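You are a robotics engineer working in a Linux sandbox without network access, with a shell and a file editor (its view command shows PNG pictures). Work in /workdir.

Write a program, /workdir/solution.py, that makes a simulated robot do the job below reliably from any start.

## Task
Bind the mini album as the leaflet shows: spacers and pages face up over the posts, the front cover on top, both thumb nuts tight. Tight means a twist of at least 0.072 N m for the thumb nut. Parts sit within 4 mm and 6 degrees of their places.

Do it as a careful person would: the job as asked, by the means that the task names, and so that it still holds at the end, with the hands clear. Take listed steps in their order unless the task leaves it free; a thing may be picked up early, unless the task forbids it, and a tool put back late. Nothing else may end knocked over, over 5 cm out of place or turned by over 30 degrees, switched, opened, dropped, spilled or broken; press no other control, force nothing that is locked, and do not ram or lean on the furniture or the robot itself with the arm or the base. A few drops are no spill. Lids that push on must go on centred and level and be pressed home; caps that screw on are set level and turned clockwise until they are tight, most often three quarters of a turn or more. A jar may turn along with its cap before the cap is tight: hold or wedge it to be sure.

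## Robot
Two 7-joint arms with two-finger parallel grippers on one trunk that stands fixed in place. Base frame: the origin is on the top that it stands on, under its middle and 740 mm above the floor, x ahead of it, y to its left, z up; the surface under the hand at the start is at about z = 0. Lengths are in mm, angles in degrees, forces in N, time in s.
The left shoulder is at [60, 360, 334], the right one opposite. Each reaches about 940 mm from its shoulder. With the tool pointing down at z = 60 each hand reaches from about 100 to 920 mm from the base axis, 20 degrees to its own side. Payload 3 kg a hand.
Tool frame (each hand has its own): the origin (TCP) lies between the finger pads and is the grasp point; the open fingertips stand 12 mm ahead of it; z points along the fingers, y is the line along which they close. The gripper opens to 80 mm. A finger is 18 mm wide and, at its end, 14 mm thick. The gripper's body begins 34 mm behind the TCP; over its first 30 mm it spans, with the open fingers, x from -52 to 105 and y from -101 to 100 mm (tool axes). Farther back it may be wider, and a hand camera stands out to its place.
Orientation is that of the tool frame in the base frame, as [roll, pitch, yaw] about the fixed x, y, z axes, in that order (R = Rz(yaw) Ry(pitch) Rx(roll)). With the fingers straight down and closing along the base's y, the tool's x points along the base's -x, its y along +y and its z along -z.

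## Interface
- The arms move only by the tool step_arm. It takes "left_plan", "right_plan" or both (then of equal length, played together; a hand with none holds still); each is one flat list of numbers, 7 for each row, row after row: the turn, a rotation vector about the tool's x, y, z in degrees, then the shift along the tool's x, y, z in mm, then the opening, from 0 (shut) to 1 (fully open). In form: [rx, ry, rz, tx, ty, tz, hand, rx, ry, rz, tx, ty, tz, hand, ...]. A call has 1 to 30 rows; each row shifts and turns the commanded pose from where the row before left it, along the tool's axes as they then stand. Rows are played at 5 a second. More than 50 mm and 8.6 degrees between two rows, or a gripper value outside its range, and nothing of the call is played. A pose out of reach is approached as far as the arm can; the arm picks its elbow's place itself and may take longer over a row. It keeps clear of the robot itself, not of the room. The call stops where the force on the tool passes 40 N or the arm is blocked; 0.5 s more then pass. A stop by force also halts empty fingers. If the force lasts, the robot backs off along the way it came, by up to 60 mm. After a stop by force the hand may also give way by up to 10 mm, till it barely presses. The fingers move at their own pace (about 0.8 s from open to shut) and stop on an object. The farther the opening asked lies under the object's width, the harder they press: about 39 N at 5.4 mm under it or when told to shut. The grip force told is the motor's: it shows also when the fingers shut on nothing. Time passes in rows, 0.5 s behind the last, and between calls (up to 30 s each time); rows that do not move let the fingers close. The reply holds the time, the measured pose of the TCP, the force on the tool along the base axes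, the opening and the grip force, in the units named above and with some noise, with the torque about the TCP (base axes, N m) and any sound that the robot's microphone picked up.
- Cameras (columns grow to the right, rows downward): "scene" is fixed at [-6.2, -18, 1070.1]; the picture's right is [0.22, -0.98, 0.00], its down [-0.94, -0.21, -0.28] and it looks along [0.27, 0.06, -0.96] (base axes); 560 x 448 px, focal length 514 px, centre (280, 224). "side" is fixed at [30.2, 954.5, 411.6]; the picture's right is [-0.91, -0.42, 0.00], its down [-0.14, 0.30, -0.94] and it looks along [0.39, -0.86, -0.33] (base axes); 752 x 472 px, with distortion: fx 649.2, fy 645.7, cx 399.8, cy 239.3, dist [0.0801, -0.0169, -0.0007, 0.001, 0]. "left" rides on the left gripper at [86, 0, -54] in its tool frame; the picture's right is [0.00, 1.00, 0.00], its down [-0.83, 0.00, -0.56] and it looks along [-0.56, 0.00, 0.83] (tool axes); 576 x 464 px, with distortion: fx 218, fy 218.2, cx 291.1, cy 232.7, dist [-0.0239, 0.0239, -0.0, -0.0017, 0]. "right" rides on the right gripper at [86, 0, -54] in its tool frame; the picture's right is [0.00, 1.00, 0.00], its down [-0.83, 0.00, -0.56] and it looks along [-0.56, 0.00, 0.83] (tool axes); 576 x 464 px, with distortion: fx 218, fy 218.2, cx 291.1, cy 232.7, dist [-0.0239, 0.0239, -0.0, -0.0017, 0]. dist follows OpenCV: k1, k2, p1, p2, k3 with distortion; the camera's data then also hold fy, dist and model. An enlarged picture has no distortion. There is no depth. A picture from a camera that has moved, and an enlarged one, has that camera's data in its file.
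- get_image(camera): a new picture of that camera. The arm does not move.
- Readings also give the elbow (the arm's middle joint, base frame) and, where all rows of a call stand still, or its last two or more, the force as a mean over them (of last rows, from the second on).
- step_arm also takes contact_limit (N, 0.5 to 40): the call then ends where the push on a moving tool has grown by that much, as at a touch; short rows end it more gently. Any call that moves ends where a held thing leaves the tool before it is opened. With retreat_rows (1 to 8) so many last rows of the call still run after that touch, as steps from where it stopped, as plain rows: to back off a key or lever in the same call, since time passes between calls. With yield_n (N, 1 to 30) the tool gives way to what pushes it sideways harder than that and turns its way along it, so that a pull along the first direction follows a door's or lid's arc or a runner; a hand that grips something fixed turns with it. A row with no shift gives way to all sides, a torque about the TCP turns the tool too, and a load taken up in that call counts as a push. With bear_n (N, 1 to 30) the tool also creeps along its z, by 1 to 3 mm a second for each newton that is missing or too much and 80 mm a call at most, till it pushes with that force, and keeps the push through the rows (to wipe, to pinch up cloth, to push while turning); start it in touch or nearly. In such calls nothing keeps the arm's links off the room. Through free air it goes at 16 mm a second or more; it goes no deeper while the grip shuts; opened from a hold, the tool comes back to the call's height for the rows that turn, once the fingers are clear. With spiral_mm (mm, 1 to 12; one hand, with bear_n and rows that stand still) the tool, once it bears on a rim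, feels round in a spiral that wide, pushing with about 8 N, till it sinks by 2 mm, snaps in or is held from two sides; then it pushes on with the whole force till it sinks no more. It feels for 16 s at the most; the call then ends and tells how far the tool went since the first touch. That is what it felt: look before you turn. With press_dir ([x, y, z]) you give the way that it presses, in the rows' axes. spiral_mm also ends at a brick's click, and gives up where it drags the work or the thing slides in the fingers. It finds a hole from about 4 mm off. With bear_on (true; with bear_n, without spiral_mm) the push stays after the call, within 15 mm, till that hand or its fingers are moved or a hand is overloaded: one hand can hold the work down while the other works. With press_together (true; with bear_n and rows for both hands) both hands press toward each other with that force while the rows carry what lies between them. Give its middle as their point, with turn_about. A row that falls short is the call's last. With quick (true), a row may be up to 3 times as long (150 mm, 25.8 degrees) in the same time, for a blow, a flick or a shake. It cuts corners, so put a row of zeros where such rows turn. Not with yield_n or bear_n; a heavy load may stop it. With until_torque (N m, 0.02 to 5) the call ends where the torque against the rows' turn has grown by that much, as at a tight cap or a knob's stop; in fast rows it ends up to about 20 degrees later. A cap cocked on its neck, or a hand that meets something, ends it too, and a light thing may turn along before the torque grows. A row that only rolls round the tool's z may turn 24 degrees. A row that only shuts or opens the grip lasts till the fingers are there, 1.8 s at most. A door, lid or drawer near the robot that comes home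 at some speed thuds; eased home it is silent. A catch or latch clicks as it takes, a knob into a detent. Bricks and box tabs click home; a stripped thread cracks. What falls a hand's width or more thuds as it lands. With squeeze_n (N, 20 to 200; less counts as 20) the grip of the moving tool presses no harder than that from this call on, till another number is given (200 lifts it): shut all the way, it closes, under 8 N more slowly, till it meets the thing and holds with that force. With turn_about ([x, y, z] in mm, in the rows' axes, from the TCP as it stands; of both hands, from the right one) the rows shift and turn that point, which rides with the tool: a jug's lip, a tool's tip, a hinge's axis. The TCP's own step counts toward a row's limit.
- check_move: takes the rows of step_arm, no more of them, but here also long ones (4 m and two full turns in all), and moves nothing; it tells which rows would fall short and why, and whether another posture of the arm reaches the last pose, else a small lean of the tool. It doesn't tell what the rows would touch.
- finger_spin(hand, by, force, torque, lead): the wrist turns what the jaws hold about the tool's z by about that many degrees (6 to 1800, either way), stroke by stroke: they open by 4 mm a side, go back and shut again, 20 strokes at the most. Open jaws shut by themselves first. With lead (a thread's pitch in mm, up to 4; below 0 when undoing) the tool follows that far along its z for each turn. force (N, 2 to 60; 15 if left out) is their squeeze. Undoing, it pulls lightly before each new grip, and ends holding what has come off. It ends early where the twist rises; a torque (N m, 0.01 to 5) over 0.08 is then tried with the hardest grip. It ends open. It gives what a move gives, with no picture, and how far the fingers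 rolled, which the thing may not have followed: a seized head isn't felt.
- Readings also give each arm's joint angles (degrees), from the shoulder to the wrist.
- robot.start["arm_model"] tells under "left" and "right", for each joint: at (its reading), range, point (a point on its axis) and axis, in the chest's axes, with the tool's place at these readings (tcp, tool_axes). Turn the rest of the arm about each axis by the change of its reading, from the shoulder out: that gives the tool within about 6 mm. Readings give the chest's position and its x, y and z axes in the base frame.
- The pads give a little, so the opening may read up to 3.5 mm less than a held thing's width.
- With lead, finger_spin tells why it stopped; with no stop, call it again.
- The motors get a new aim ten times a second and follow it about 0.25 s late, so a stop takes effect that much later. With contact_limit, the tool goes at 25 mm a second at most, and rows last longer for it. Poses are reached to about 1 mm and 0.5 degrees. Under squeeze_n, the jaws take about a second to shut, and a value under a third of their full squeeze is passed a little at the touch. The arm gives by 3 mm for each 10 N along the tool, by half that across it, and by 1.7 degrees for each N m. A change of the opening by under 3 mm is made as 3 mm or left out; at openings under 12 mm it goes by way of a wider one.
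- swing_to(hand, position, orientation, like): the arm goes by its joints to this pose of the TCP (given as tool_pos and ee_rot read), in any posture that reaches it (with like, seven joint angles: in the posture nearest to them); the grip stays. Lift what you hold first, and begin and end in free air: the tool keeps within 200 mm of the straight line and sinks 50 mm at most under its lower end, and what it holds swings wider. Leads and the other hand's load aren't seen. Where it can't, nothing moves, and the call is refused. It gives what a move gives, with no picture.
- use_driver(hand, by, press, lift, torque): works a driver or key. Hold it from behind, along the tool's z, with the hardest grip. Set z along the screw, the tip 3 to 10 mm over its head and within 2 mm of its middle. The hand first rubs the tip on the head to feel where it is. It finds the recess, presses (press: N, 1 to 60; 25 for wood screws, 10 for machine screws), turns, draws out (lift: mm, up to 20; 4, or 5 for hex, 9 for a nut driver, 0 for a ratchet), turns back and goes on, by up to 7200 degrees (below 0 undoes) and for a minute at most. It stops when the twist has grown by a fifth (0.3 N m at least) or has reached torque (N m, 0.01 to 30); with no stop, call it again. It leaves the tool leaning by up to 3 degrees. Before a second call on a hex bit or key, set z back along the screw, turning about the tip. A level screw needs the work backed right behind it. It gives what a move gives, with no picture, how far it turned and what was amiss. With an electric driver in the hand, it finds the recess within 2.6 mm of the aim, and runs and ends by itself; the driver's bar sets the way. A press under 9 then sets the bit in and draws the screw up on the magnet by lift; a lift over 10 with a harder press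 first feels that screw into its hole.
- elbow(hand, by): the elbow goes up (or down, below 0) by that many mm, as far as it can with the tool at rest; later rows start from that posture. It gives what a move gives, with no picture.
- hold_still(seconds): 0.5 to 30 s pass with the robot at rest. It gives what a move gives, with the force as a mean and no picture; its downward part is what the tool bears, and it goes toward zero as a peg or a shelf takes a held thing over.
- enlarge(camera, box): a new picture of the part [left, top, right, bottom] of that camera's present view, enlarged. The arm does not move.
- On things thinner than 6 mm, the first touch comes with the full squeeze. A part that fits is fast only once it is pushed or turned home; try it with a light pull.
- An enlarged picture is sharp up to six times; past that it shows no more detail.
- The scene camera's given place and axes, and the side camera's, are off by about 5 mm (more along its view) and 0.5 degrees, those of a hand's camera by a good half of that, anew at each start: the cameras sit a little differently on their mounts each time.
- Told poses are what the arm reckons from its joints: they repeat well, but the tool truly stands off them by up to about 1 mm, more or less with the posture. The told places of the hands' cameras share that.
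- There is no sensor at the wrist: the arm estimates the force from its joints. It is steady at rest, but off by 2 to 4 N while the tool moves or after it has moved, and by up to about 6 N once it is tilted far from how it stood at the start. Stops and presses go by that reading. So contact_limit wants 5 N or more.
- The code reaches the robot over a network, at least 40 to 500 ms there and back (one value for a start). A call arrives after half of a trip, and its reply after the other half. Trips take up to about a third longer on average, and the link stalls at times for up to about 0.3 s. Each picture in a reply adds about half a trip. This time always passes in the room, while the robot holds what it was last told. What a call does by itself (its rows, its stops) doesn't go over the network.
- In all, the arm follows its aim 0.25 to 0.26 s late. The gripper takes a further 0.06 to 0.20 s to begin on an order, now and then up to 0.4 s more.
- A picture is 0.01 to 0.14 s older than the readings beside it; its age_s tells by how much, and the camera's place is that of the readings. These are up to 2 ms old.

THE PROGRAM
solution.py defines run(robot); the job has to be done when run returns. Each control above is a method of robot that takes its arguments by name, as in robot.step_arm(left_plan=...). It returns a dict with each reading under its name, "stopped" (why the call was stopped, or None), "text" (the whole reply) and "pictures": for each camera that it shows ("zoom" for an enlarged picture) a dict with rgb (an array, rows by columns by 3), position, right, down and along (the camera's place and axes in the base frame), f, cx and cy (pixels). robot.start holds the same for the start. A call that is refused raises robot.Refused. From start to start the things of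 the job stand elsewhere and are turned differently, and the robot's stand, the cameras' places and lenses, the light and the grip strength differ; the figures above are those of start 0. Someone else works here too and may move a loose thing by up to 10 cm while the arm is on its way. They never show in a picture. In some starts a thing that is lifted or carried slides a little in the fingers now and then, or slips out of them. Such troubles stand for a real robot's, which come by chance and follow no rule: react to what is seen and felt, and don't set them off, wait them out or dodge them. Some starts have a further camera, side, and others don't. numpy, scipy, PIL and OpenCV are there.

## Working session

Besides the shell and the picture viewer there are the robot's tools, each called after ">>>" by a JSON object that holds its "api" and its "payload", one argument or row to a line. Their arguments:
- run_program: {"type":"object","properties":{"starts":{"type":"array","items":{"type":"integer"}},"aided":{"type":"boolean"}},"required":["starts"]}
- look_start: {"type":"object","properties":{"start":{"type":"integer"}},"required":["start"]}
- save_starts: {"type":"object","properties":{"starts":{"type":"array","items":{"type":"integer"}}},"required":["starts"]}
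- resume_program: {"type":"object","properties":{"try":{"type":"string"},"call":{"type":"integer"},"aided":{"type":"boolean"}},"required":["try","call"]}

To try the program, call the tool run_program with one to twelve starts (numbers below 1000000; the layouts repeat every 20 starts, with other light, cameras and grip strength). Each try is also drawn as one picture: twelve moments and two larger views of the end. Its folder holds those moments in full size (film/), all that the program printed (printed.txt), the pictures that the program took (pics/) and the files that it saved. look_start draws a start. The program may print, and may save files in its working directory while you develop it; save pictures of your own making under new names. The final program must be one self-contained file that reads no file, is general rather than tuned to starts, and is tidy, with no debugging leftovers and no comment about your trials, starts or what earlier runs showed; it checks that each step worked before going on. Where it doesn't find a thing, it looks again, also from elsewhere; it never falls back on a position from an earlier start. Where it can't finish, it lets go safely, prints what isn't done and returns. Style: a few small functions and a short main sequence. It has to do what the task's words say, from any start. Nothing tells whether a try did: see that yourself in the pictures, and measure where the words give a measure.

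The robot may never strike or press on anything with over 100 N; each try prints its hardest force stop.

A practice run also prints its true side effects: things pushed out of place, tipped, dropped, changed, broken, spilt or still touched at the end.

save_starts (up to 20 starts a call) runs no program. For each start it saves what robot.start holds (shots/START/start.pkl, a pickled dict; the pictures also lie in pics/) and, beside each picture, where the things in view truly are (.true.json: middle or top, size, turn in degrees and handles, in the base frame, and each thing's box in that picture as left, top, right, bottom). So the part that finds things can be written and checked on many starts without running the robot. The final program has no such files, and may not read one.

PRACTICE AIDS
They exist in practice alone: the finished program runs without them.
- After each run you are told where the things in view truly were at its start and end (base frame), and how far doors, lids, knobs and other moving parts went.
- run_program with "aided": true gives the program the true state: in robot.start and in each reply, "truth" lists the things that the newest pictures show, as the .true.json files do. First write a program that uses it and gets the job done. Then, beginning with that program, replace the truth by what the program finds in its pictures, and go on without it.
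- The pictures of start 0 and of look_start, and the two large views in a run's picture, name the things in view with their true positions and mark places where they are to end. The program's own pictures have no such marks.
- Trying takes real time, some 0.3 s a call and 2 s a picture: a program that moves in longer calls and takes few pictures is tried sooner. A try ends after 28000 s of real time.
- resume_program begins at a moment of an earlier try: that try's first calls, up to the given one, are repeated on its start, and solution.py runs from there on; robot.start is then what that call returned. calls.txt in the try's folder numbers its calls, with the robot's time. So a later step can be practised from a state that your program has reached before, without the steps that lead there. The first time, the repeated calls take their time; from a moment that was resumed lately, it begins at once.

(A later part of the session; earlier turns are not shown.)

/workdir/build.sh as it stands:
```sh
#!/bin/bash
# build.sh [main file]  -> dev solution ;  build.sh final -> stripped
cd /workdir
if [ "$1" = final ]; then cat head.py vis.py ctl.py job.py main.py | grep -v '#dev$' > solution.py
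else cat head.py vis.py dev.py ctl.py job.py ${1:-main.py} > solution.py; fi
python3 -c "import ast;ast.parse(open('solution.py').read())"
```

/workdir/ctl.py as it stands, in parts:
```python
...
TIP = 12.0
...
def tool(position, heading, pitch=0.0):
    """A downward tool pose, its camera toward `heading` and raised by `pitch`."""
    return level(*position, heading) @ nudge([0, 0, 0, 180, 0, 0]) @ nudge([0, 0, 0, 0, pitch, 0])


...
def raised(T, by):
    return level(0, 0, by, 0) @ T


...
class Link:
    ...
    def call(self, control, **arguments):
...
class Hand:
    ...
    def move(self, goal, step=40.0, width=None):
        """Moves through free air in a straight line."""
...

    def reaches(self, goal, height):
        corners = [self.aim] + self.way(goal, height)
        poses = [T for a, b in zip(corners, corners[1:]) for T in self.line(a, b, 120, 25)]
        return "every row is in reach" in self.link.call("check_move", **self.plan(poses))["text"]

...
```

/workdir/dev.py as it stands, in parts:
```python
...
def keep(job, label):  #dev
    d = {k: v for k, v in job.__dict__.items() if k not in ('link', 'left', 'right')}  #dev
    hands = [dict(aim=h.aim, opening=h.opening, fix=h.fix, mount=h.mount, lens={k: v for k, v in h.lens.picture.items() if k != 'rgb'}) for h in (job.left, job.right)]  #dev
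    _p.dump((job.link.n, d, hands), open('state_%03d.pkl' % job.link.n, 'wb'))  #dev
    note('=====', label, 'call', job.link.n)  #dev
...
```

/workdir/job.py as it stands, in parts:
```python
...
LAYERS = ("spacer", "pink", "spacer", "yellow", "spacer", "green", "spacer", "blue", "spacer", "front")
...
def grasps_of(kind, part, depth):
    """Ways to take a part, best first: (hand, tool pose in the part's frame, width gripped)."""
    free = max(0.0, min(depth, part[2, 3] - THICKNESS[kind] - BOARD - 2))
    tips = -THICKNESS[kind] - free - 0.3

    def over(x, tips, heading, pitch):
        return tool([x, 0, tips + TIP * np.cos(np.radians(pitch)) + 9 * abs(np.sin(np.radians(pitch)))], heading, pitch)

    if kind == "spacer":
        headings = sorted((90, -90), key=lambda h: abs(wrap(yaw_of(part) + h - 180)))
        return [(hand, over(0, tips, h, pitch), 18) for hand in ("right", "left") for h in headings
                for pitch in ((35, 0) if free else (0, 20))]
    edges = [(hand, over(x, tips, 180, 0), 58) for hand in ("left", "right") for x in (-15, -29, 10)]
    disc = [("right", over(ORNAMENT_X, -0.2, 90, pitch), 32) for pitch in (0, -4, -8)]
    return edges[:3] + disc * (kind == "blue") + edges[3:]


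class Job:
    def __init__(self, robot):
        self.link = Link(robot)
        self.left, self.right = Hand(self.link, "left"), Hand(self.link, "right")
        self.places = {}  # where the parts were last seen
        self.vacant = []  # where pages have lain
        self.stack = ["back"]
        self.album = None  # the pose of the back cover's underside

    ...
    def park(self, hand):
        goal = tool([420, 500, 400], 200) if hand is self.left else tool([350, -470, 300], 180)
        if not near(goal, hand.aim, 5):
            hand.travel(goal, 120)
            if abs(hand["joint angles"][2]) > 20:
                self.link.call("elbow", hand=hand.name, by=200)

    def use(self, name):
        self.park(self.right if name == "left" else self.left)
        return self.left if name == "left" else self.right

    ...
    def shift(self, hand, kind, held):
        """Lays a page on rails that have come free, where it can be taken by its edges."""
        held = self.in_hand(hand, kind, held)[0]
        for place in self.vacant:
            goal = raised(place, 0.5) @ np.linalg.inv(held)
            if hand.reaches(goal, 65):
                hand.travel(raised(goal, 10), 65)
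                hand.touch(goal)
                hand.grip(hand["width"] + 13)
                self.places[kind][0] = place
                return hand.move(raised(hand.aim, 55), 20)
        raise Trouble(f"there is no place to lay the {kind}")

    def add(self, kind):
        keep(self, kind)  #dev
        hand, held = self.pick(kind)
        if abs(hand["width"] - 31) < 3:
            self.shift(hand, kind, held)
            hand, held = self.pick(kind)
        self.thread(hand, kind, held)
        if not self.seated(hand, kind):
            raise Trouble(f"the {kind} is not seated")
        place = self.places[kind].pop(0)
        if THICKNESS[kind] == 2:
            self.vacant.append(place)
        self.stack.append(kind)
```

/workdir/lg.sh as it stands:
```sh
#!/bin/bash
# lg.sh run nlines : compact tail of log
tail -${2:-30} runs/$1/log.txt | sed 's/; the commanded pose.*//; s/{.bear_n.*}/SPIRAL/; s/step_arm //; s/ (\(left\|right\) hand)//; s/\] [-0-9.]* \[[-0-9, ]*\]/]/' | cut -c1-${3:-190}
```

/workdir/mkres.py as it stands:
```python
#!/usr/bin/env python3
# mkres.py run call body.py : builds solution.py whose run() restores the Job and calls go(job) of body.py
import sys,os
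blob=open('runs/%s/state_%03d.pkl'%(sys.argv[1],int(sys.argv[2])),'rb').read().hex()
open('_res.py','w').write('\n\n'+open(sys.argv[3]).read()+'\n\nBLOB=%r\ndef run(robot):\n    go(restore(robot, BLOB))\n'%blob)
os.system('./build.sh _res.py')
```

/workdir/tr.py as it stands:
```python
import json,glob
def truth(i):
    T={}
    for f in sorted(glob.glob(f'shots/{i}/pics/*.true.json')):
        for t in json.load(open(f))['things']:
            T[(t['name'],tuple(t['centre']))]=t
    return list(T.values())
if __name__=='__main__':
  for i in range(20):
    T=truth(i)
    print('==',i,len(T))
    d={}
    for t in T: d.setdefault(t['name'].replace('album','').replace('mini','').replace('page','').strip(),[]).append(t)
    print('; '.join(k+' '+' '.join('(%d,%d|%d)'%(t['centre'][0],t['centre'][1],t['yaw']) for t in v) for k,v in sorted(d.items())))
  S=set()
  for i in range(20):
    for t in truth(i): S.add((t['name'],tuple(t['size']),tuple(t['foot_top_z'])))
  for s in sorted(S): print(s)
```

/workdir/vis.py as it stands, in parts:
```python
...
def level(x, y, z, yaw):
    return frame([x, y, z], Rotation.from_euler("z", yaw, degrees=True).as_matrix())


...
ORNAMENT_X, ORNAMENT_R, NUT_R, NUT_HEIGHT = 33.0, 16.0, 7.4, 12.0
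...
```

View /workdir/runs/016_start0/film.png

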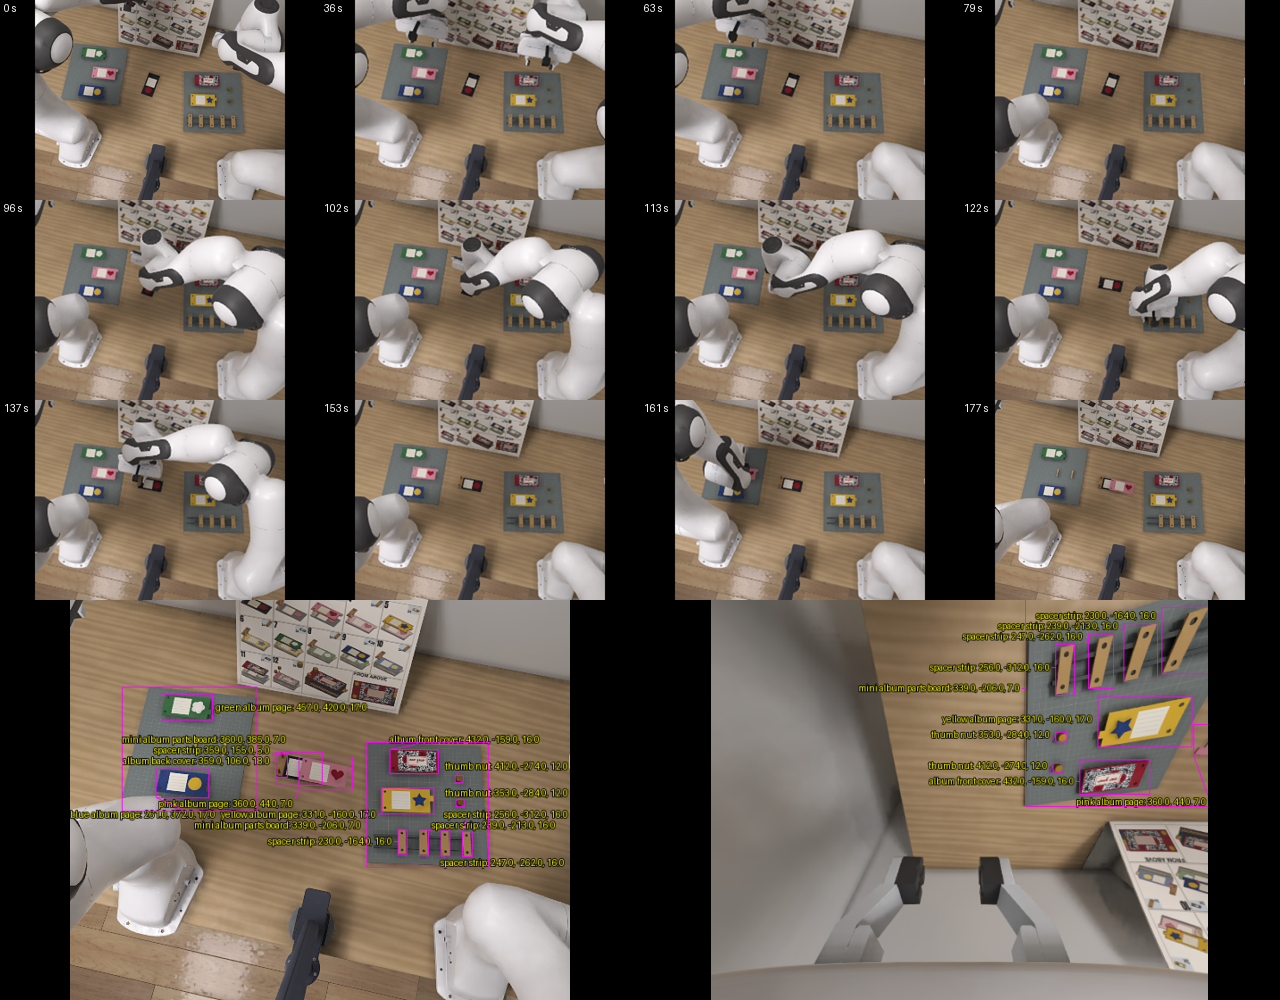

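```bash
cd /workdir && python3 - <<'E'
from tr import truth
B=[[ (t['centre'][0],t['centre'][1],t['yaw']) for t in truth(i) if 'blue' in t['name']][0] for i in range(20)]
open('b3.py','w').write('''B=%r
def go(job):
    hand=job.use("left")
    def over(x, tips, heading, pitch):
        return tool([x, 0, tips + TIP * np.cos(np.radians(pitch)) + 9 * abs(np.sin(np.radians(pitch)))], heading, pitch)
    V=[("e%%d/%%d/%%d"%%(x,h,p),over(x,-7,h,p)) for x,h,p in ((-29,180,0),(-29,180,-15),(10,180,20),(10,180,35),(-15,0,35))]+[("d%%d/%%d"%%(h,p),over(33,-.2,h,p)) for h,p in ((-90,0),(-90,12),(-90,22),(-90,30),(-90,36))]
    f=open('probe.txt','w')
    print([n for n,_ in V],file=f)
    for x,y,yaw in B:
        part=level(x,y+4,16,yaw)
        print(x,y,yaw,''.join('Y' if hand.reaches(part@g,90) else '.' for _,g in V),file=f,flush=True)
'''%B)
E
python3 mkres.py 016_start5 196 b3.py
```

```text
(no output)
```

>>> {"api": "resume_program", "payload": {
  "try": "016_start5",
  "call": 196
}}

```text
start 5: the program ran to its end; ended at 546 s after 202 calls; force stops 0; side effects: none; picture: runs/017_start5/film.png
truly, at the start (base frame, mm): album back cover middle [332.0, 113.0, 18.0], turned 77.0 degrees; spacer strip middle [189.0, -83.0, 16.0], turned -89.0 degrees; pink album page middle [306.0, 357.0, 17.0], turned -94.0 degrees; spacer strip middle [191.0, -133.0, 16.0], turned -89.0 degrees; yellow album page middle [291.0, -145.0, 17.0], turned -89.0 degrees; spacer strip middle [192.0, -183.0, 16.0], turned -89.0 degrees; green album page middle [410.0, 425.0, 17.0], turned -94.0 degrees; spacer strip middle [193.0, -233.0, 16.0], turned -89.0 degrees; blue album page middle [209.0, 408.0, 17.0], turned -94.0 degrees; spacer strip middle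 [194.0, -283.0, 16.0], turned -89.0 degrees; album front cover middle [391.0, -158.0, 16.0], turned -89.0 degrees; thumb nut middle [294.0, -271.0, 12.0], turned 91.0 degrees; thumb nut middle [371.0, -284.0, 12.0], turned -79.0 degrees; mini album leaflet middle [591.0, 93.0, 133.0], turned -89.0 degrees
truly, at the end (base frame, mm): album back cover middle [328.0, 113.0, 18.0], turned -90.0 degrees; spacer strip middle [328.0, 162.0, 4.0], turned -90.0 degrees; pink album page middle [327.0, 109.0, 8.0], turned -90.0 degrees; spacer strip middle [328.0, 162.0, 9.0], turned -90.0 degrees; yellow album page middle [327.0, 109.0, 13.0], turned -91.0 degrees; spacer strip middle [327.0, 162.0, 14.0], turned -90.0 degrees; green album page middle [328.0, 109.0, 18.0], turned -90.0 degrees; spacer strip middle [328.0, 162.0, 19.0], turned -90.0 degrees; blue album page middle [209.0, 408.0, 17.0], turned -94.0 degrees; spacer strip middle [194.0, -283.0, 16.0], turned -89.0 degrees; album front cover middle [391.0, -158.0, 16.0], turned -89.0 degrees; thumb nut middle [294.0, -271.0, 12.0], turned 91.0 degrees; thumb nut middle [371.0, -284.0, 12.0], turned -79.0 degrees; mini album parts board middle [292.0, -191.0, 7.0], turned -89.0 degrees; mini album parts board middle [309.0, 406.0, 7.0], turned -94.0 degrees
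```

```bash
cd /workdir && cat $(ls -td runs/*/ | head -1)/probe.txt
```

```text
['e-29/180/0', 'e-29/180/-15', 'e10/180/20', 'e10/180/35', 'e-15/0/35', 'd-90/0', 'd-90/12', 'd-90/22', 'd-90/30', 'd-90/36']
261.0 372.0 -85.0 .......YYY
266.0 389.0 -87.0 ....Y..YYY
267.0 386.0 -88.0 ....Y..YYY
217.0 292.0 -79.0 ...Y....YY
260.0 366.0 -85.0 .......YYY
209.0 408.0 -94.0 ....Y.....
210.0 469.0 -87.0 ....Y...YY
257.0 470.0 -97.0 .Y..Y..YYY
209.0 386.0 -91.0 ..........
212.0 344.0 -91.0 .........Y
234.0 385.0 -88.0 ........YY
264.0 345.0 -87.0 .......YYY
257.0 346.0 -96.0 .......YYY
273.0 447.0 -90.0 .Y..Y.YYYY
222.0 294.0 -101.0 ........YY
211.0 370.0 -91.0 .........Y
257.0 465.0 -83.0 .Y..Y.YYYY
258.0 316.0 -81.0 ...Y...YYY
229.0 284.0 -83.0 ...Y...YYY
266.0 322.0 -89.0 .......YYY
```

```bash
cd /workdir && python3 - <<'E'
s=open('b3.py').read()
import re
a=s.index("    V=["); b=s.index("    f=open")
s=s[:a]+'''    V=[("e%d/%d/%d"%(x,h,p),over(x,-7,h,p)) for x,h,p in ((30,180,35),(30,180,40),(48,180,35),(48,180,40),(-30,0,35),(-30,0,40),(-48,0,35),(-48,0,40))]+[("d%d/%d"%(h,p),over(33,-.2,h,p)) for h,p in ((-90,40),(-90,44))]\n'''+s[b:]
open('b3.py','w').write(s)
E
python3 mkres.py 016_start5 196 b3.py
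```

```text
(no output)
```

>>> {"api": "resume_program", "payload": {
  "try": "016_start5",
  "call": 196
}}

```text
start 5: the program ran to its end; ended at 546 s after 202 calls; force stops 0; side effects: none; picture: runs/018_start5/film.png
truly, at the start (base frame, mm): album back cover middle [332.0, 113.0, 18.0], turned 77.0 degrees; spacer strip middle [189.0, -83.0, 16.0], turned -89.0 degrees; pink album page middle [306.0, 357.0, 17.0], turned -94.0 degrees; spacer strip middle [191.0, -133.0, 16.0], turned -89.0 degrees; yellow album page middle [291.0, -145.0, 17.0], turned -89.0 degrees; spacer strip middle [192.0, -183.0, 16.0], turned -89.0 degrees; green album page middle [410.0, 425.0, 17.0], turned -94.0 degrees; spacer strip middle [193.0, -233.0, 16.0], turned -89.0 degrees; blue album page middle [209.0, 408.0, 17.0], turned -94.0 degrees; spacer strip middle [194.0, -283.0, 16.0], turned -89.0 degrees; album front cover middle [391.0, -158.0, 16.0], turned -89.0 degrees; thumb nut middle [294.0, -271.0, 12.0], turned 91.0 degrees; thumb nut middle [371.0, -284.0, 12.0], turned -79.0 degrees; mini album leaflet middle [591.0, 93.0, 133.0], turned -89.0 degrees
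truly, at the end (base frame, mm): album back cover middle [328.0, 113.0, 18.0], turned -90.0 degrees; spacer strip middle [328.0, 162.0, 4.0], turned -90.0 degrees; pink album page middle [327.0, 109.0, 8.0], turned -90.0 degrees; spacer strip middle [328.0, 162.0, 9.0], turned -90.0 degrees; yellow album page middle [327.0, 109.0, 13.0], turned -91.0 degrees; spacer strip middle [327.0, 162.0, 14.0], turned -90.0 degrees; green album page middle [328.0, 109.0, 18.0], turned -90.0 degrees; spacer strip middle [328.0, 162.0, 19.0], turned -90.0 degrees; blue album page middle [209.0, 408.0, 17.0], turned -94.0 degrees; spacer strip middle [194.0, -283.0, 16.0], turned -89.0 degrees; album front cover middle [391.0, -158.0, 16.0], turned -89.0 degrees; thumb nut middle [294.0, -271.0, 12.0], turned 91.0 degrees; thumb nut middle [371.0, -284.0, 12.0], turned -79.0 degrees; mini album parts board middle [292.0, -191.0, 7.0], turned -89.0 degrees; mini album parts board middle [309.0, 406.0, 7.0], turned -94.0 degrees
```

```bash
cd /workdir && cat $(ls -td runs/*/ | head -1)/probe.txt
```

```text
['e30/180/35', 'e30/180/40', 'e48/180/35', 'e48/180/40', 'e-30/0/35', 'e-30/0/40', 'e-48/0/35', 'e-48/0/40', 'd-90/40', 'd-90/44']
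261.0 372.0 -85.0 ...YYYYYYY
266.0 389.0 -87.0 ...YYYYYYY
267.0 386.0 -88.0 ...YYYYYYY
217.0 292.0 -79.0 YYYY....YY
260.0 366.0 -85.0 .YYYYYYYYY
209.0 408.0 -94.0 ....YYYYYY
210.0 469.0 -87.0 ....YYYYYY
257.0 470.0 -97.0 ....YYYYYY
209.0 386.0 -91.0 ......YYYY
212.0 344.0 -91.0 ........YY
234.0 385.0 -88.0 ....YYYYYY
264.0 345.0 -87.0 YYYY.YYYYY
257.0 346.0 -96.0 .YYYYYYYYY
273.0 447.0 -90.0 ....YYYYYY
222.0 294.0 -101.0 .YYY....YY
211.0 370.0 -91.0 .......YYY
257.0 465.0 -83.0 ....YYYYYY
258.0 316.0 -81.0 YYYY....YY
229.0 284.0 -83.0 YYYY....YY
266.0 322.0 -89.0 YYYY...YYY
```

```bash
cd /workdir && python3 - <<'E'
s=open('job.py').read()
a=s.index("    edges = [(hand, over(x, tips, 180, 0), 58)"); b=s.index("class Job")
s=s[:a]+'''    upright = [(hand, over(x, tips, 180, 0), 58) for hand in ("left", "right") for x in (-15, -29, 10)]
    leaning = [(hand, over(x, tips, h, pitch), 58) for hand in ("left", "right")
               for x, h, pitch in ((-30, 0, 35), (30, 180, 35), (-46, 0, 39), (46, 180, 39))]
    return upright[:3] + leaning[:4] + [("left", over(ORNAMENT_X, 0, -90, 39), 32)] * (kind == "blue") + upright[3:] + leaning[4:]


'''+s[b:]
s=s.replace('''        if abs(hand["width"] - 31) < 3:
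''','''        if kind != "spacer" and held[2, 2] > -0.95:
''')
open('job.py','w').write(s)
open('b4.py','w').write('''def go(job):
    try:
        for kind in LAYERS[len(job.stack)-1:]:
            job.add(kind)
        keep(job,'nuts')
    except Trouble as t:
        print(t, job.stack)
''')
E
python3 mkres.py 016_start5 196 b4.py
```

```text
(no output)
```

>>> {"api": "resume_program", "payload": {
  "try": "016_start5",
  "call": 196
}}

```text
start 5: the program ran to its end; ended at 524 s after 34 calls; force stops 0; side effects: album blue is still touched; picture: runs/019_start5/film.png
truly, at the start (base frame, mm): album back cover middle [332.0, 113.0, 18.0], turned 77.0 degrees; spacer strip middle [189.0, -83.0, 16.0], turned -89.0 degrees; pink album page middle [306.0, 357.0, 17.0], turned -94.0 degrees; spacer strip middle [191.0, -133.0, 16.0], turned -89.0 degrees; yellow album page middle [291.0, -145.0, 17.0], turned -89.0 degrees; spacer strip middle [192.0, -183.0, 16.0], turned -89.0 degrees; green album page middle [410.0, 425.0, 17.0], turned -94.0 degrees; spacer strip middle [193.0, -233.0, 16.0], turned -89.0 degrees; blue album page middle [209.0, 408.0, 17.0], turned -94.0 degrees; spacer strip middle [194.0, -283.0, 16.0], turned -89.0 degrees; album front cover middle [391.0, -158.0, 16.0], turned -89.0 degrees; thumb nut middle [294.0, -271.0, 12.0], turned 91.0 degrees; thumb nut middle [371.0, -284.0, 12.0], turned -79.0 degrees; mini album leaflet middle [591.0, 93.0, 133.0], turned -89.0 degrees
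truly, at the end (base frame, mm): album back cover middle [328.0, 113.0, 18.0], turned -90.0 degrees; spacer strip middle [328.0, 162.0, 4.0], turned -90.0 degrees; pink album page middle [327.0, 109.0, 8.0], turned -90.0 degrees; spacer strip middle [328.0, 162.0, 9.0], turned -90.0 degrees; yellow album page middle [327.0, 109.0, 13.0], turned -91.0 degrees; spacer strip middle [327.0, 162.0, 14.0], turned -90.0 degrees; green album page middle [328.0, 109.0, 18.0], turned -90.0 degrees; spacer strip middle [328.0, 162.0, 19.0], turned -90.0 degrees; blue album page middle [329.0, 176.0, 80.0], turned -90.0 degrees; spacer strip middle [194.0, -283.0, 16.0], turned -89.0 degrees; album front cover middle [391.0, -158.0, 16.0], turned -89.0 degrees; thumb nut middle [294.0, -271.0, 12.0], turned 91.0 degrees; thumb nut middle [371.0, -284.0, 12.0], turned -79.0 degrees; mini album parts board middle [309.0, 406.0, 7.0], turned -94.0 degrees; mini album leaflet middle [591.0, 93.0, 133.0], turned -89.0 degrees; mini album parts board middle [292.0, -191.0, 7.0], turned -89.0 degrees
the album is not where it was ['back', 'spacer', 'pink', 'spacer', 'yellow', 'spacer', 'green', 'spacer']
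```

```bash
cd /workdir && ./lg.sh $(ls -t runs | head -1) 130 170
```

```text
===== blue call 196
#197 R  [328.4, 162.2, 121.0] [-0.9, 2.2, -0.5] 30.10 0.10 0.20 [15, 46, 47, 102, -3, 64, 59]
#198 R  [352.0, -470.8, 302.9] [-1.3, 1.2, -1.8] 30.10 0.10 -0.03 [-34, -43, 13, 161, 10, 62, -29]
#199 check_move L  left hand would fall short: row 5, 6, 7 (row 5: joint 2, 4 at its end (1 is at the shoulder); short by 61.0 mm and 17.0 degrees; no clear posture reach
#200 check_move L  left hand would fall short: row 5, 6, 7 (row 5: joint 2, 4 at its end (1 is at the shoulder); short by 56.0 mm and 16.0 degrees; no clear posture reach
#201 check_move L  left hand would fall short: row 5, 6, 7 (row 5: joint 2, 4 at its end (1 is at the shoulder); short by 69.0 mm and 20.0 degrees; no clear posture reach
#202 check_move L  every row is in reach
#203 L  [207.0, 446.6, 90.7] [1.0, 1.9, -1.8] 76.30 0.10 -0.07 [-113, -41, 82, 174, 66, 77, -11]
#204 L  [207.0, 445.7, 65.3] [0.0, 1.5, -0.3] 76.30 0.00 0.00 [-122, -36, 93, 172, 70, 70, -14]
#205 enlarge L 
   locate blue None score 1 agree 0.61 [208.5 419.2 16.5 y-93.1 t0.0]
   locate blue None score 1 agree 0.62 [208.6 419.1 16.5 y-93.1 t0.2]
   locate blue 0 score 0.95 agree 0.95 [208.2 412.1 16.6 y-93.1 t0.0]
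   locate blue 0 score 0.95 agree 0.95 [208.2 412.0 16.7 y-93.1 t0.4]
#206 L  [210.1, 442.0, 25.9] [0.7, 1.3, -1.2] 76.30 0.00 0.01 [-137, -38, 112, 169, 79, 68, -20]
  approach miss [-0.29, 0.05, -0.56]
#207 L {'squeeze_n': 25} [210.0, 441.9, 25.9] [0.9, 1.3, -1.1] 57.40 24.00 0.00 [-137, -38, 112, 169, 79, 68, -20]
#208 L  [209.9, 442.1, 65.9] [1.3, 1.1, -1.5] 57.40 23.90 -0.12 [-121, -35, 93, 172, 69, 70, -13]
#209 enlarge L 
   locate blue None score 1 agree 0.95 [207.8 412.2 56.9 y-92.2 t0.0]
   locate blue None score 1 agree 0.93 [207.9 412.2 57.1 y-92.2 t0.7]
  in hand change [0.1 -0.2 0.3 y0.9 t0.0]
#210 check_move L  every row is in reach
#211 L  [309.4, 388.5, 66.1] [-0.1, 2.5, -0.5] 57.40 23.60 -0.03 [-110, -33, 98, 165, 77, 69, 2]
#212 L  [309.8, 388.7, 36.8] [1.0, 1.7, -1.1] 57.40 23.60 -0.06 [-120, -36, 110, 162, 83, 69, -3]
#213 L {'contact_limit': 7} [309.1, 389.0, 27.2] [0.1, 0.8, -1.7] 57.40 23.70 0.05 [-123, -38, 114, 162, 85, 69, -4]
#214 L {'squeeze_n': 25} [309.0, 389.0, 27.2] [0.3, 0.8, -1.8] 70.10 0.20 0.06 [-123, -38, 114, 162, 85, 69, -4]
#215 L  [309.3, 389.2, 81.7] [-1.4, 2.9, -2.2] 70.10 0.10 0.02 [-104, -31, 91, 166, 74, 69, 4]
#216 check_move L  left hand would fall short: row 9, 10 (row 9: the arm would meet the robot's body; short by 1.0 mm and 8.0 degrees; another posture of the arm reaches 
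#217 check_move L  left hand would fall short: row 9, 10 (row 9: the arm would meet the robot's body; short by 0.0 mm and 4.0 degrees; another posture of the arm reaches 
#218 check_move L  left hand would fall short: row 9, 10 (row 9: the arm would meet the robot's body; short by 2.0 mm and 10.0 degrees; another posture of the arm reaches
#219 check_move L  every row is in reach
#220 L  [309.5, 389.6, 90.9] [0.2, 1.3, -1.3] 70.10 0.00 -0.03 [-100, -32, 87, 166, 72, 70, 5]
#221 L  [309.5, 389.5, 90.9] [-0.1, 1.2, -1.2] 76.30 0.10 0.00 [-100, -32, 86, 166, 73, 70, 6]
#222 L  [308.9, 389.4, 66.2] [-0.3, 0.3, -1.9] 76.30 0.10 0.00 [-110, -30, 98, 165, 76, 66, 3]
#223 enlarge L 
   locate blue None score 1 agree 0.95 [306.0 359.0 16.8 y-93.8 t0.0]
   locate blue None score 1 agree 0.94 [306.0 358.9 16.8 y-93.7 t0.3]
#224 L  [308.0, 388.6, 26.6] [-0.5, 1.2, -0.4] 76.30 0.00 0.08 [-124, -36, 115, 162, 84, 67, -3]
  approach miss [-0.06, 0.32, -1.14]
#225 L  [308.9, 388.9, 26.9] [0.3, 2.0, -0.6] 76.30 0.00 -0.02 [-124, -36, 114, 162, 84, 67, -3]
  approach miss [-0.96, 0.02, -1.44]
#226 L  [308.0, 388.4, 25.7] [-0.2, 1.4, -2.0] 76.30 0.10 0.00 [-124, -36, 115, 162, 85, 67, -4]
  approach miss [-0.06, 0.52, -0.24]
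#227 L {'squeeze_n': 25} [308.1, 388.4, 25.7] [-0.1, 1.6, -2.0] 57.40 24.80 -0.01 [-124, -36, 115, 162, 85, 67, -4]
#228 L  [307.2, 389.0, 64.9] [1.3, 1.0, -2.1] 57.40 24.10 -0.17 [-111, -30, 98, 165, 76, 66, 3]
#229 L  [328.3, 209.8, 89.6] [0.0, 2.4, -2.2] 57.40 23.70 -0.04 [-60, -28, 87, 168, 99, 58, 29]
#230 enlarge L 
   locate green None score 1 agree 0.07 [329.3 112.8 18.3 y-92.5 t0.0]
   locate green None score 1 agree 0.09 [329.3 112.8 17.2 y-93.0 t3.8]
   locate green 0 score 0.12
```

```bash
cd /workdir && python3 - <<'E'
s=open('job.py').read()
s=s.replace('''                return hand.move(raised(hand.aim, 55), 20)
''','''                return self.park(hand)
''')
open('job.py','w').write(s)
E
python3 mkres.py 016_start5 196 b4.py
```

```text
(no output)
```

>>> {"api": "resume_program", "payload": {
  "try": "016_start5",
  "call": 196
}}

```text
start 5: the program ran to its end; ended at 528 s after 34 calls; force stops 0; side effects: album blue is still touched; picture: runs/020_start5/film.png
truly, at the start (base frame, mm): album back cover middle [332.0, 113.0, 18.0], turned 77.0 degrees; spacer strip middle [189.0, -83.0, 16.0], turned -89.0 degrees; pink album page middle [306.0, 357.0, 17.0], turned -94.0 degrees; spacer strip middle [191.0, -133.0, 16.0], turned -89.0 degrees; yellow album page middle [291.0, -145.0, 17.0], turned -89.0 degrees; spacer strip middle [192.0, -183.0, 16.0], turned -89.0 degrees; green album page middle [410.0, 425.0, 17.0], turned -94.0 degrees; spacer strip middle [193.0, -233.0, 16.0], turned -89.0 degrees; blue album page middle [209.0, 408.0, 17.0], turned -94.0 degrees; spacer strip middle [194.0, -283.0, 16.0], turned -89.0 degrees; album front cover middle [391.0, -158.0, 16.0], turned -89.0 degrees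; thumb nut middle [294.0, -271.0, 12.0], turned 91.0 degrees; thumb nut middle [371.0, -284.0, 12.0], turned -79.0 degrees; mini album leaflet middle [591.0, 93.0, 133.0], turned -89.0 degrees
truly, at the end (base frame, mm): album back cover middle [328.0, 113.0, 18.0], turned -90.0 degrees; spacer strip middle [328.0, 162.0, 4.0], turned -90.0 degrees; pink album page middle [327.0, 109.0, 8.0], turned -90.0 degrees; spacer strip middle [328.0, 162.0, 9.0], turned -90.0 degrees; yellow album page middle [327.0, 109.0, 13.0], turned -91.0 degrees; spacer strip middle [327.0, 162.0, 14.0], turned -90.0 degrees; green album page middle [328.0, 109.0, 18.0], turned -90.0 degrees; spacer strip middle [328.0, 162.0, 19.0], turned -90.0 degrees; blue album page middle [329.0, 175.0, 80.0], turned -90.0 degrees; spacer strip middle [194.0, -283.0, 16.0], turned -89.0 degrees; album front cover middle [391.0, -158.0, 16.0], turned -89.0 degrees; thumb nut middle [294.0, -271.0, 12.0], turned 91.0 degrees; thumb nut middle [371.0, -284.0, 12.0], turned -79.0 degrees; mini album parts board middle [309.0, 406.0, 7.0], turned -94.0 degrees; mini album leaflet middle [591.0, 93.0, 133.0], turned -89.0 degrees; mini album parts board middle [292.0, -191.0, 7.0], turned -89.0 degrees
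the album is not where it was ['back', 'spacer', 'pink', 'spacer', 'yellow', 'spacer', 'green', 'spacer']
```

```bash
cd /workdir && ./lg.sh $(ls -t runs | head -1) 100 150
```

```text
===== blue call 196
#197 R  [328.7, 162.2, 121.2] [-1.0, 2.2, -0.7] 30.10 0.10 0.19 [15, 46, 47, 102, -3, 64, 59]
#198 R  [352.2, -470.2, 302.9] [-1.5, 1.7, -1.9] 30.10 0.10 -0.06 [-35, -43, 14, 161, 11, 62, -30]
#199 check_move L  left hand would fall short: row 5, 6, 7 (row 5: joint 2, 4 at its end (1 is at the shoulder); short by 61.0 mm and 17.0 degrees; no
#200 check_move L  left hand would fall short: row 5, 6, 7 (row 5: joint 2, 4 at its end (1 is at the shoulder); short by 56.0 mm and 16.0 degrees; no
#201 check_move L  left hand would fall short: row 5, 6, 7 (row 5: joint 2, 4 at its end (1 is at the shoulder); short by 69.0 mm and 20.0 degrees; no
#202 check_move L  every row is in reach
#203 L  [207.2, 446.2, 90.4] [0.3, 1.8, -1.3] 76.30 0.10 -0.07 [-113, -41, 82, 174, 66, 77, -11]
#204 L  [207.1, 446.0, 65.2] [0.2, 1.3, -0.4] 76.30 0.00 -0.01 [-123, -36, 93, 172, 70, 70, -14]
#205 enlarge L 
   locate blue None score 1 agree 0.61 [208.6 419.2 16.6 y-93.1 t0.0]
   locate blue None score 1 agree 0.61 [208.6 419.2 16.6 y-93.1 t0.3]
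   locate blue 0 score 0.95 agree 0.96 [208.2 412.1 16.9 y-93.1 t0.0]
   locate blue 0 score 0.95 agree 0.96 [208.2 412.0 16.9 y-93.1 t0.4]
#206 L  [210.4, 441.7, 26.0] [0.9, 1.7, -1.0] 76.30 0.00 0.00 [-137, -38, 112, 169, 79, 67, -19]
  approach miss [-0.59, 0.33, -0.45]
#207 L {'squeeze_n': 25} [210.4, 441.6, 26.0] [1.2, 1.6, -0.9] 57.00 24.30 -0.01 [-137, -38, 112, 169, 79, 67, -19]
#208 L  [210.8, 441.7, 65.9] [1.1, 1.1, -1.6] 57.00 23.70 -0.12 [-120, -35, 92, 172, 69, 69, -13]
#209 enlarge L 
   locate blue None score 1 agree 0.95 [208.5 411.7 56.9 y-92.4 t0.0]
   locate blue None score 1 agree 0.96 [208.4 411.7 56.9 y-92.5 t0.6]
  in hand change [0.5 -0.1 0.2 y0.7 t0.0]
#210 check_move L  every row is in reach
#211 L  [309.6, 388.7, 66.0] [0.2, 2.8, -0.4] 57.00 23.70 -0.03 [-110, -33, 98, 165, 77, 69, 2]
#212 L  [310.1, 389.5, 36.8] [0.7, 1.4, -1.4] 57.00 23.70 0.03 [-120, -36, 111, 162, 82, 69, -2]
#213 L {'contact_limit': 7} [309.6, 389.1, 27.1] [0.2, 1.9, -1.5] 57.00 24.40 -0.06 [-123, -38, 114, 162, 84, 69, -3]
#214 L {'squeeze_n': 25} [309.6, 389.0, 26.3] [0.7, 2.7, -1.0] 70.10 0.00 -0.04 [-123, -38, 114, 161, 85, 69, -4]
#215 L  [309.7, 389.5, 120.4] [-0.5, 2.8, -1.8] 70.10 0.10 -0.08 [-91, -37, 76, 167, 68, 76, 9]
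#216 L  [420.5, 500.1, 400.6] [-1.0, 0.6, 0.4] 70.10 0.10 -0.02 [-80, -48, 45, 137, 32, 82, -31]
#217 elbow L {'by': 200} [420.5, 500.3, 400.5] [-1.3, -0.4, -0.3] 70.10 0.00 0.00 [-38, -32, 14, 139, 8, 72, -8] left hand out of reach, approached as
#218 check_move L  left hand would fall short: row 6, 7 (row 6: the arm would meet the robot's body; short by 43.0 mm and 14.0 degrees; another postur
#219 check_move L  left hand would fall short: row 6 (row 6: the arm would meet the robot's body; short by 29.0 mm and 10.0 degrees; another posture o
#220 check_move L  left hand would fall short: row 6, 7 (row 6: the arm would meet the robot's body; short by 59.0 mm and 18.0 degrees; another postur
#221 check_move L  every row is in reach
#222 L  [308.4, 389.3, 90.6] [0.6, 1.1, -0.5] 76.00 0.10 -0.02 [-36, -5, 16, 170, 51, 44, 20]
#223 L  [309.0, 389.4, 65.6] [0.5, 3.6, -1.0] 76.00 0.10 -0.11 [-35, 2, 16, 168, 55, 39, 16]
#224 enlarge L 
   locate blue None score 1 agree 0.94 [306.2 359.5 16.8 y-93.7 t0.0]
   locate blue None score 1 agree 0.94 [306.2 359.4 16.7 y-93.7 t0.3]
#225 L  [308.9, 389.7, 26.5] [0.6, 1.6, -1.6] 76.00 0.10 -0.03 [-35, 13, 16, 164, 61, 33, 8]
  approach miss [-0.77, -0.29, -1.03]
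#226 L  [308.2, 388.9, 26.1] [0.1, 1.0, -1.5] 76.00 0.00 0.04 [-35, 13, 16, 165, 61, 33, 8]
  approach miss [-0.07, 0.51, -0.63]
#227 L {'squeeze_n': 25} [308.2, 388.9, 26.1] [0.1, 1.0, -1.2] 57.00 23.60 0.02 [-35, 13, 16, 165, 61, 33, 8]
#228 L  [307.8, 388.9, 66.3] [1.6, 1.7, 0.4] 57.00 24.00 -0.18 [-35, 2, 16, 168, 55, 39, 15]
#229 L  [328.5, 209.3, 89.2] [0.8, 2.1, -0.1] 57.00 23.50 -0.09 [-12, -3, 35, 167, 91, 34, 27]
#230 enlarge L 
   locate green None score 1 agree 0.07 [328.9 112.1 17.2 y-93.5 t0.0]
   locate green None score 1 agree 0.06 [328.9 111.9 16.7 y-93.5 t1.8]
   locate green 0 score 0.12
```

```bash
cd /workdir && python3 - <<'E'
s=open('job.py').read()
s=s.replace("for place in self.vacant:","for place in self.vacant[::-1]:")
s=s.replace('''            if abs(hand["joint angles"][2]) > 20:
                self.link.call("elbow", hand=hand.name, by=200)
''','''            hand.straighten()
''')
open('job.py','w').write(s)
s=open('ctl.py').read()
s=s.replace('''    def reaches(self''','''    def straighten(self):
        """Brings the arm back to its usual posture, high up in free air."""
        if max(abs(self["joint angles"][2]), abs(self["joint angles"][4])) > 10:
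            self.link.call("swing_to", hand=self.name, position=self["tool_pos"], orientation=self["ee_rot"],
                           like=[-21, -35, 0, 150, 0, 65, -10])
            self.aim = self.pose

    def reaches(self''')
open('ctl.py','w').write(s)
E
python3 mkres.py 016_start5 196 b4.py
```

```text
(no output)
```

>>> {"api": "resume_program", "payload": {
  "try": "016_start5",
  "call": 196
}}

```text
start 5: the program ran to its end; ended at 648 s after 88 calls; force stops 0; side effects: none; picture: runs/021_start5/film.png
truly, at the start (base frame, mm): album back cover middle [332.0, 113.0, 18.0], turned 77.0 degrees; spacer strip middle [189.0, -83.0, 16.0], turned -89.0 degrees; pink album page middle [306.0, 357.0, 17.0], turned -94.0 degrees; spacer strip middle [191.0, -133.0, 16.0], turned -89.0 degrees; yellow album page middle [291.0, -145.0, 17.0], turned -89.0 degrees; spacer strip middle [192.0, -183.0, 16.0], turned -89.0 degrees; green album page middle [410.0, 425.0, 17.0], turned -94.0 degrees; spacer strip middle [193.0, -233.0, 16.0], turned -89.0 degrees; blue album page middle [209.0, 408.0, 17.0], turned -94.0 degrees; spacer strip middle [194.0, -283.0, 16.0], turned -89.0 degrees; album front cover middle [391.0, -158.0, 16.0], turned -89.0 degrees; thumb nut middle [294.0, -271.0, 12.0], turned 91.0 degrees; thumb nut middle [371.0, -284.0, 12.0], turned -79.0 degrees; mini album leaflet middle [591.0, 93.0, 133.0], turned -89.0 degrees
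truly, at the end (base frame, mm): album back cover middle [328.0, 113.0, 18.0], turned -90.0 degrees; spacer strip middle [328.0, 162.0, 4.0], turned -90.0 degrees; pink album page middle [327.0, 109.0, 8.0], turned -90.0 degrees; spacer strip middle [327.0, 162.0, 9.0], turned -90.0 degrees; yellow album page middle [327.0, 109.0, 13.0], turned -90.0 degrees; spacer strip middle [327.0, 162.0, 14.0], turned -90.0 degrees; green album page middle [328.0, 110.0, 18.0], turned -90.0 degrees; spacer strip middle [328.0, 163.0, 19.0], turned -89.0 degrees; blue album page middle [328.0, 109.0, 23.0], turned -90.0 degrees; spacer strip middle [327.0, 163.0, 24.0], turned -90.0 degrees; album front cover middle [328.0, 114.0, 27.0], turned -90.0 degrees; thumb nut middle [294.0, -271.0, 12.0], turned 91.0 degrees; thumb nut middle [371.0, -284.0, 12.0], turned -79.0 degrees; mini album leaflet middle [591.0, 93.0, 133.0], turned -89.0 degrees; mini album parts board middle [309.0, 406.0, 7.0], turned -94.0 degrees; mini album parts board middle [292.0, -191.0, 7.0], turned -89.0 degrees
```

```bash
cd /workdir && r=$(ls -t runs | head -1); grep swing runs/$r/log.txt; ./lg.sh $r 92 130
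```

```text
#199 swing_to R  [351.7, -470.3, 302.4] [-0.9, 0.7, -1.0] 30.10 0.00 -0.02 [-14, -42, -7, 161, -6, 62, -16]
#219 swing_to L  [421.2, 499.9, 400.6] [-0.2, 2.0, -0.3] 70.10 0.10 0.00 [-23, -31, 2, 139, 1, 72, -2]
#265 swing_to R  [349.6, -469.8, 302.8] [-1.6, 0.5, -2.8] 30.10 0.10 0.01 [-10, -44, -11, 162, -8, 62, -14]
#241 L  [328.0, 128.6, 119.3] [1.5, 0.0, -0.2] 70.10 0.10 -0.14 [33, -5, 9, 164, 2, 22, -51]
#242 L  [419.6, 500.3, 399.7] [-1.2, 1.3, -1.7] 70.10 0.10 -0.02 [-14, -31, -6, 139, -3, 72, 1]
#243 check_move R  every row is in reach
#244 R  [202.7, -279.4, 90.4] [0.1, 1.7, -0.1] 36.30 0.10 0.21 [-44, -30, 79, 172, 47, 64, -18]
#245 R  [202.8, -279.5, 67.7] [-0.3, 2.6, -0.8] 36.30 0.10 0.22 [-56, -23, 90, 172, 47, 56, -17]
#246 enlarge R 
   locate spacer None score 1 agree 0.20 [201.7 -277.7 14.6 y-88.7 t0.0]
   locate spacer None score 1 agree 0.20 [201.8 -277.7 14.2 y-88.7 t0.5]
   locate spacer 0 score 0.93 agree 0.95 [194.6 -284.0 17.8 y-88.6 t0.0]
   locate spacer 0 score 0.93 agree 0.95 [194.6 -284.0 18.0 y-88.6 t3.3]
#247 R  [194.4, -283.9, 28.8] [-1.6, 2.1, 0.9] 36.30 0.10 0.28 [-80, -25, 119, 170, 57, 50, -24]
  approach miss [0.25, -0.1, -1.5]
#248 R  [194.6, -284.0, 27.3] [-1.6, 1.4, -0.4] 36.30 0.00 0.29 [-81, -25, 119, 170, 57, 50, -24]
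  approach miss [0.05, -0.0, 0.0]
#249 R {'squeeze_n': 25} [194.5, -284.0, 27.3] [-1.6, 1.3, -0.4] 17.10 23.50 0.29 [-81, -25, 119, 170, 57, 50, -24]
#250 R  [195.5, -284.3, 67.5] [-1.1, 1.8, -0.3] 17.10 24.30 0.08 [-53, -20, 86, 174, 44, 54, -15]
#251 R  [380.0, 163.5, 92.2] [-1.4, 0.7, -0.5] 17.10 23.90 0.07 [-95, -54, 135, 89, 58, 88, 21]
#252 enlarge R 
   locate blue None score 1 agree 0.93 [328.3 111.8 23.5 y-89.8 t0.0]
   locate blue None score 1 agree 0.93 [328.3 111.9 23.6 y-89.8 t0.8]
  posts 1.00 [-0.5 -0.1 0.0 y-0.1 t0.0] album [328.1 112.4 0.5 y-89.9 t0.0]
#253 R  [327.6, 161.2, 66.6] [-0.7, 1.6, -0.7] 17.10 23.90 0.26 [-88, -52, 135, 97, 61, 83, 21]
#254 enlarge R 
   locate spacer None score 1 agree 0.94 [328.0 160.2 57.1 y-89.7 t0.2]
   locate spacer None score 1 agree 0.90 [328.0 160.1 56.5 y-89.6 t2.6]
  in hand change [1.0 0.2 -0.1 y0.0 t0.0]
#255 R  [327.3, 162.9, 52.8] [-0.7, 1.3, 0.0] 17.10 23.70 0.19 [-89, -54, 136, 96, 62, 82, 20]
  approach miss [0.36, -0.54, -1.26]
#256 R  [327.4, 162.0, 52.2] [-0.7, 1.3, -1.9] 17.10 23.80 0.15 [-89, -54, 136, 97, 62, 83, 20]
  approach miss [0.26, 0.36, -0.66]
#257 R  [326.9, 162.6, 52.6] [-1.7, 1.0, -0.5] 17.10 23.60 0.28 [-89, -53, 137, 97, 61, 82, 20]
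  approach miss [0.76, -0.24, -1.06]
#258 R  [327.6, 161.9, 51.9] [-1.2, 1.2, 1.2] 17.10 24.30 0.35 [-89, -53, 136, 97, 61, 82, 20]
  approach miss [0.06, 0.46, -0.36]
#259 R {'contact_limit': 7} [327.2, 162.5, 40.3] [-0.3, -0.2, -0.1] 17.10 24.40 0.09 [-90, -55, 137, 96, 62, 82, 20]
  underside 27.26 26.65 True
#260 R {'squeeze_n': 25} [327.2, 162.5, 40.4] [-0.3, -0.3, -0.1] 30.10 0.10 0.09 [-90, -55, 137, 96, 62, 82, 20]
#261 R  [327.4, 162.3, 95.1] [-1.5, 2.0, -0.3] 30.10 0.10 0.21 [-87, -49, 133, 98, 59, 85, 22]
#262 enlarge R 
   locate spacer None score 1 agree 0.91 [327.6 161.4 25.9 y-89.7 t0.0]
   locate spacer None score 1 agree 0.93 [327.7 161.4 25.4 y-89.7 t1.0]
  seated [-0.0 -0.4 -0.6 y0.2 t0.0]
===== front call 262
#263 R  [327.8, 162.4, 122.5] [-0.3, 2.3, 0.6] 30.10 0.10 0.21 [-86, -46, 133, 99, 57, 86, 24]
#264 R  [349.8, -469.7, 302.6] [-0.8, -1.1, -1.6] 30.10 0.10 0.03 [-44, -46, 23, 161, 18, 64, -36]
#265 swing_to R  [349.6, -469.8, 302.8] [-1.6, 0.5, -2.8] 30.10 0.10 0.01 [-10, -44, -11, 162, -8, 62, -14]
#266 check_move L  every row is in reach
#267 L  [393.1, -142.7, 89.0] [-0.9, 1.3, 1.3] 76.30 0.10 -0.05 [34, 33, 23, 115, -20, 37, -18]
#268 L  [393.6, -142.4, 63.4] [0.2, 0.7, 0.7] 76.30 0.10 0.04 [35, 36, 22, 114, -22, 34, -17]
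#269 enlarge L 
   locate front None score 1 agree 0.51 [393.5 -158.8 16.0 y-88.2 t0.0]
   locate front None score 1 agree 0.54 [393.8 -159.3 15.2 y-88.3 t0.8]
   locate front 0 score 0.95 agree 0.80 [390.2 -158.2 17.7 y-88.0 t0.0]
   locate front 0 score 0.95 agree 0.78 [390.2 -157.9 17.5 y-88.0 t0.8]
#270 L  [389.1, -143.0, 22.9] [-1.5, -1.2, 0.1] 76.30 0.00 0.01 [37, 41, 19, 113, -24, 31, -15]
  approach miss [0.54, -0.2, 1.27]
#271 L  [389.9, -142.8, 24.7] [0.3, 0.4, 0.3] 76.30 0.10 0.07 [37, 40, 19, 113, -24, 31, -15]
  approach miss [-0.26, -0.4, -0.53]
#272 L {'squeeze_n': 25} [389.9, -142.7, 24.6] [0.4, 0.2, 0.5] 57.00 24.10 0.08 [37, 40, 19, 113, -24, 31, -15]
#273 L  [389.4, -142.8, 64.1] [1.8, 1.3, 0.0] 57.00 23.80 -0.06 [35, 36, 22, 114, -22, 34, -17]
#274 L  [328.0, 59.2, 90.9] [0.2, 1.9, -0.6] 57.00 24.10 -0.04 [16, 8, 29, 155, -12, 19, -33]
#275 enlarge L 
   locate blue None score 1 agree 1.00 [325.9 113.4 23.0 y-89.1 t0.0]
   locate blue None score 1 agree 1.00 [325.9 113.5 23.1 y-89.2 t0.8]
  posts 0.96 [-0.6 -0.1 0.0 y-0.0 t0.0] album [325.8 114.0 0.0 y-89.2 t0.0]
#276 L  [324.7, 129.9, 61.6] [1.1, 2.0, 0.2] 57.00 24.20 0.07 [14, 9, 22, 163, -19, 10, -34]
#277 enlarge L 
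   locate front None score 1 agree 0.76 [324.2 114.1 54.3 y-87.9 t0.3]
   locate front None score 1 agree 0.75 [324.3 114.1 54.4 y-88.0 t0.5]
   locate front 0 score 0.88 agree 0.77 [324.2 114.1 54.3 y-87.9 t0.3]
   locate front 0 score 0.88 agree 0.74 [324.3 114.1 54.4 y-88.0 t0.4]
  in hand change [0.3 -0.5 -0.3 y1.0 t0.0]
  posts 0.88 [0.0 1.0 0.7 y0.1 t0.0] album [326.9 114.0 0.7 y-89.1 t0.0]
#278 L  [326.8, 130.2, 49.1] [0.2, 0.4, -0.5] 57.00 24.10 -0.02 [17, 12, 17, 162, -25, 8, -31]
  approach miss [0.98, -0.43, 0.13]
#279 L  [327.3, 130.0, 48.9] [-0.9, 0.8, 0.0] 57.00 23.40 0.04 [17, 12, 17, 162, -25, 8, -31]
  approach miss [0.48, -0.23, 0.33]
#280 L  [327.7, 130.1, 49.4] [-1.3, -0.5, 0.3] 57.00 24.80 0.05 [17, 12, 18, 162, -25, 8, -31]
  approach miss [0.08, -0.33, -0.17]
#281 L {'contact_limit': 7} [327.6, 129.5, 37.6] [-0.4, 0.2, 0.2] 57.00 23.90 0.10 [21, 15, 13, 160, -29, 7, -28]
  underside 26.87 26.50 True
#282 L {'squeeze_n': 25} [327.7, 129.5, 37.7] [-0.4, 0.4, 0.4] 70.10 0.20 0.09 [21, 15, 13, 160, -29, 7, -28]
#283 L  [328.1, 129.9, 92.3] [0.6, 1.3, -0.3] 70.10 0.30 -0.06 [7, 1, 33, 164, -2, 16, -48]
#284 enlarge L 
   locate front None score 1 agree 0.77 [326.9 113.3 28.9 y-88.9 t0.0]
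   locate front None score 1 agree 0.79 [326.9 113.2 28.8 y-88.9 t0.6]
   locate front 0 score 0.95 agree 0.77 [326.9 113.3 28.9 y-88.9 t0.0]
   locate front 0 score 0.95 agree 0.77 [326.9 113.2 28.8 y-88.9 t0.6]
   locate front 3.30 score 0.95 agree 0.77 [326.9 113.2 28.8 y-88.9 t0.0]
   locate front 3.30 score 0.95 agree 0.80 [326.9 113.2 28.8 y-88.9 t0.7]
  seated [0.8 -0.0 -0.9 y0.2 t0.0]
===== nuts call 284
```

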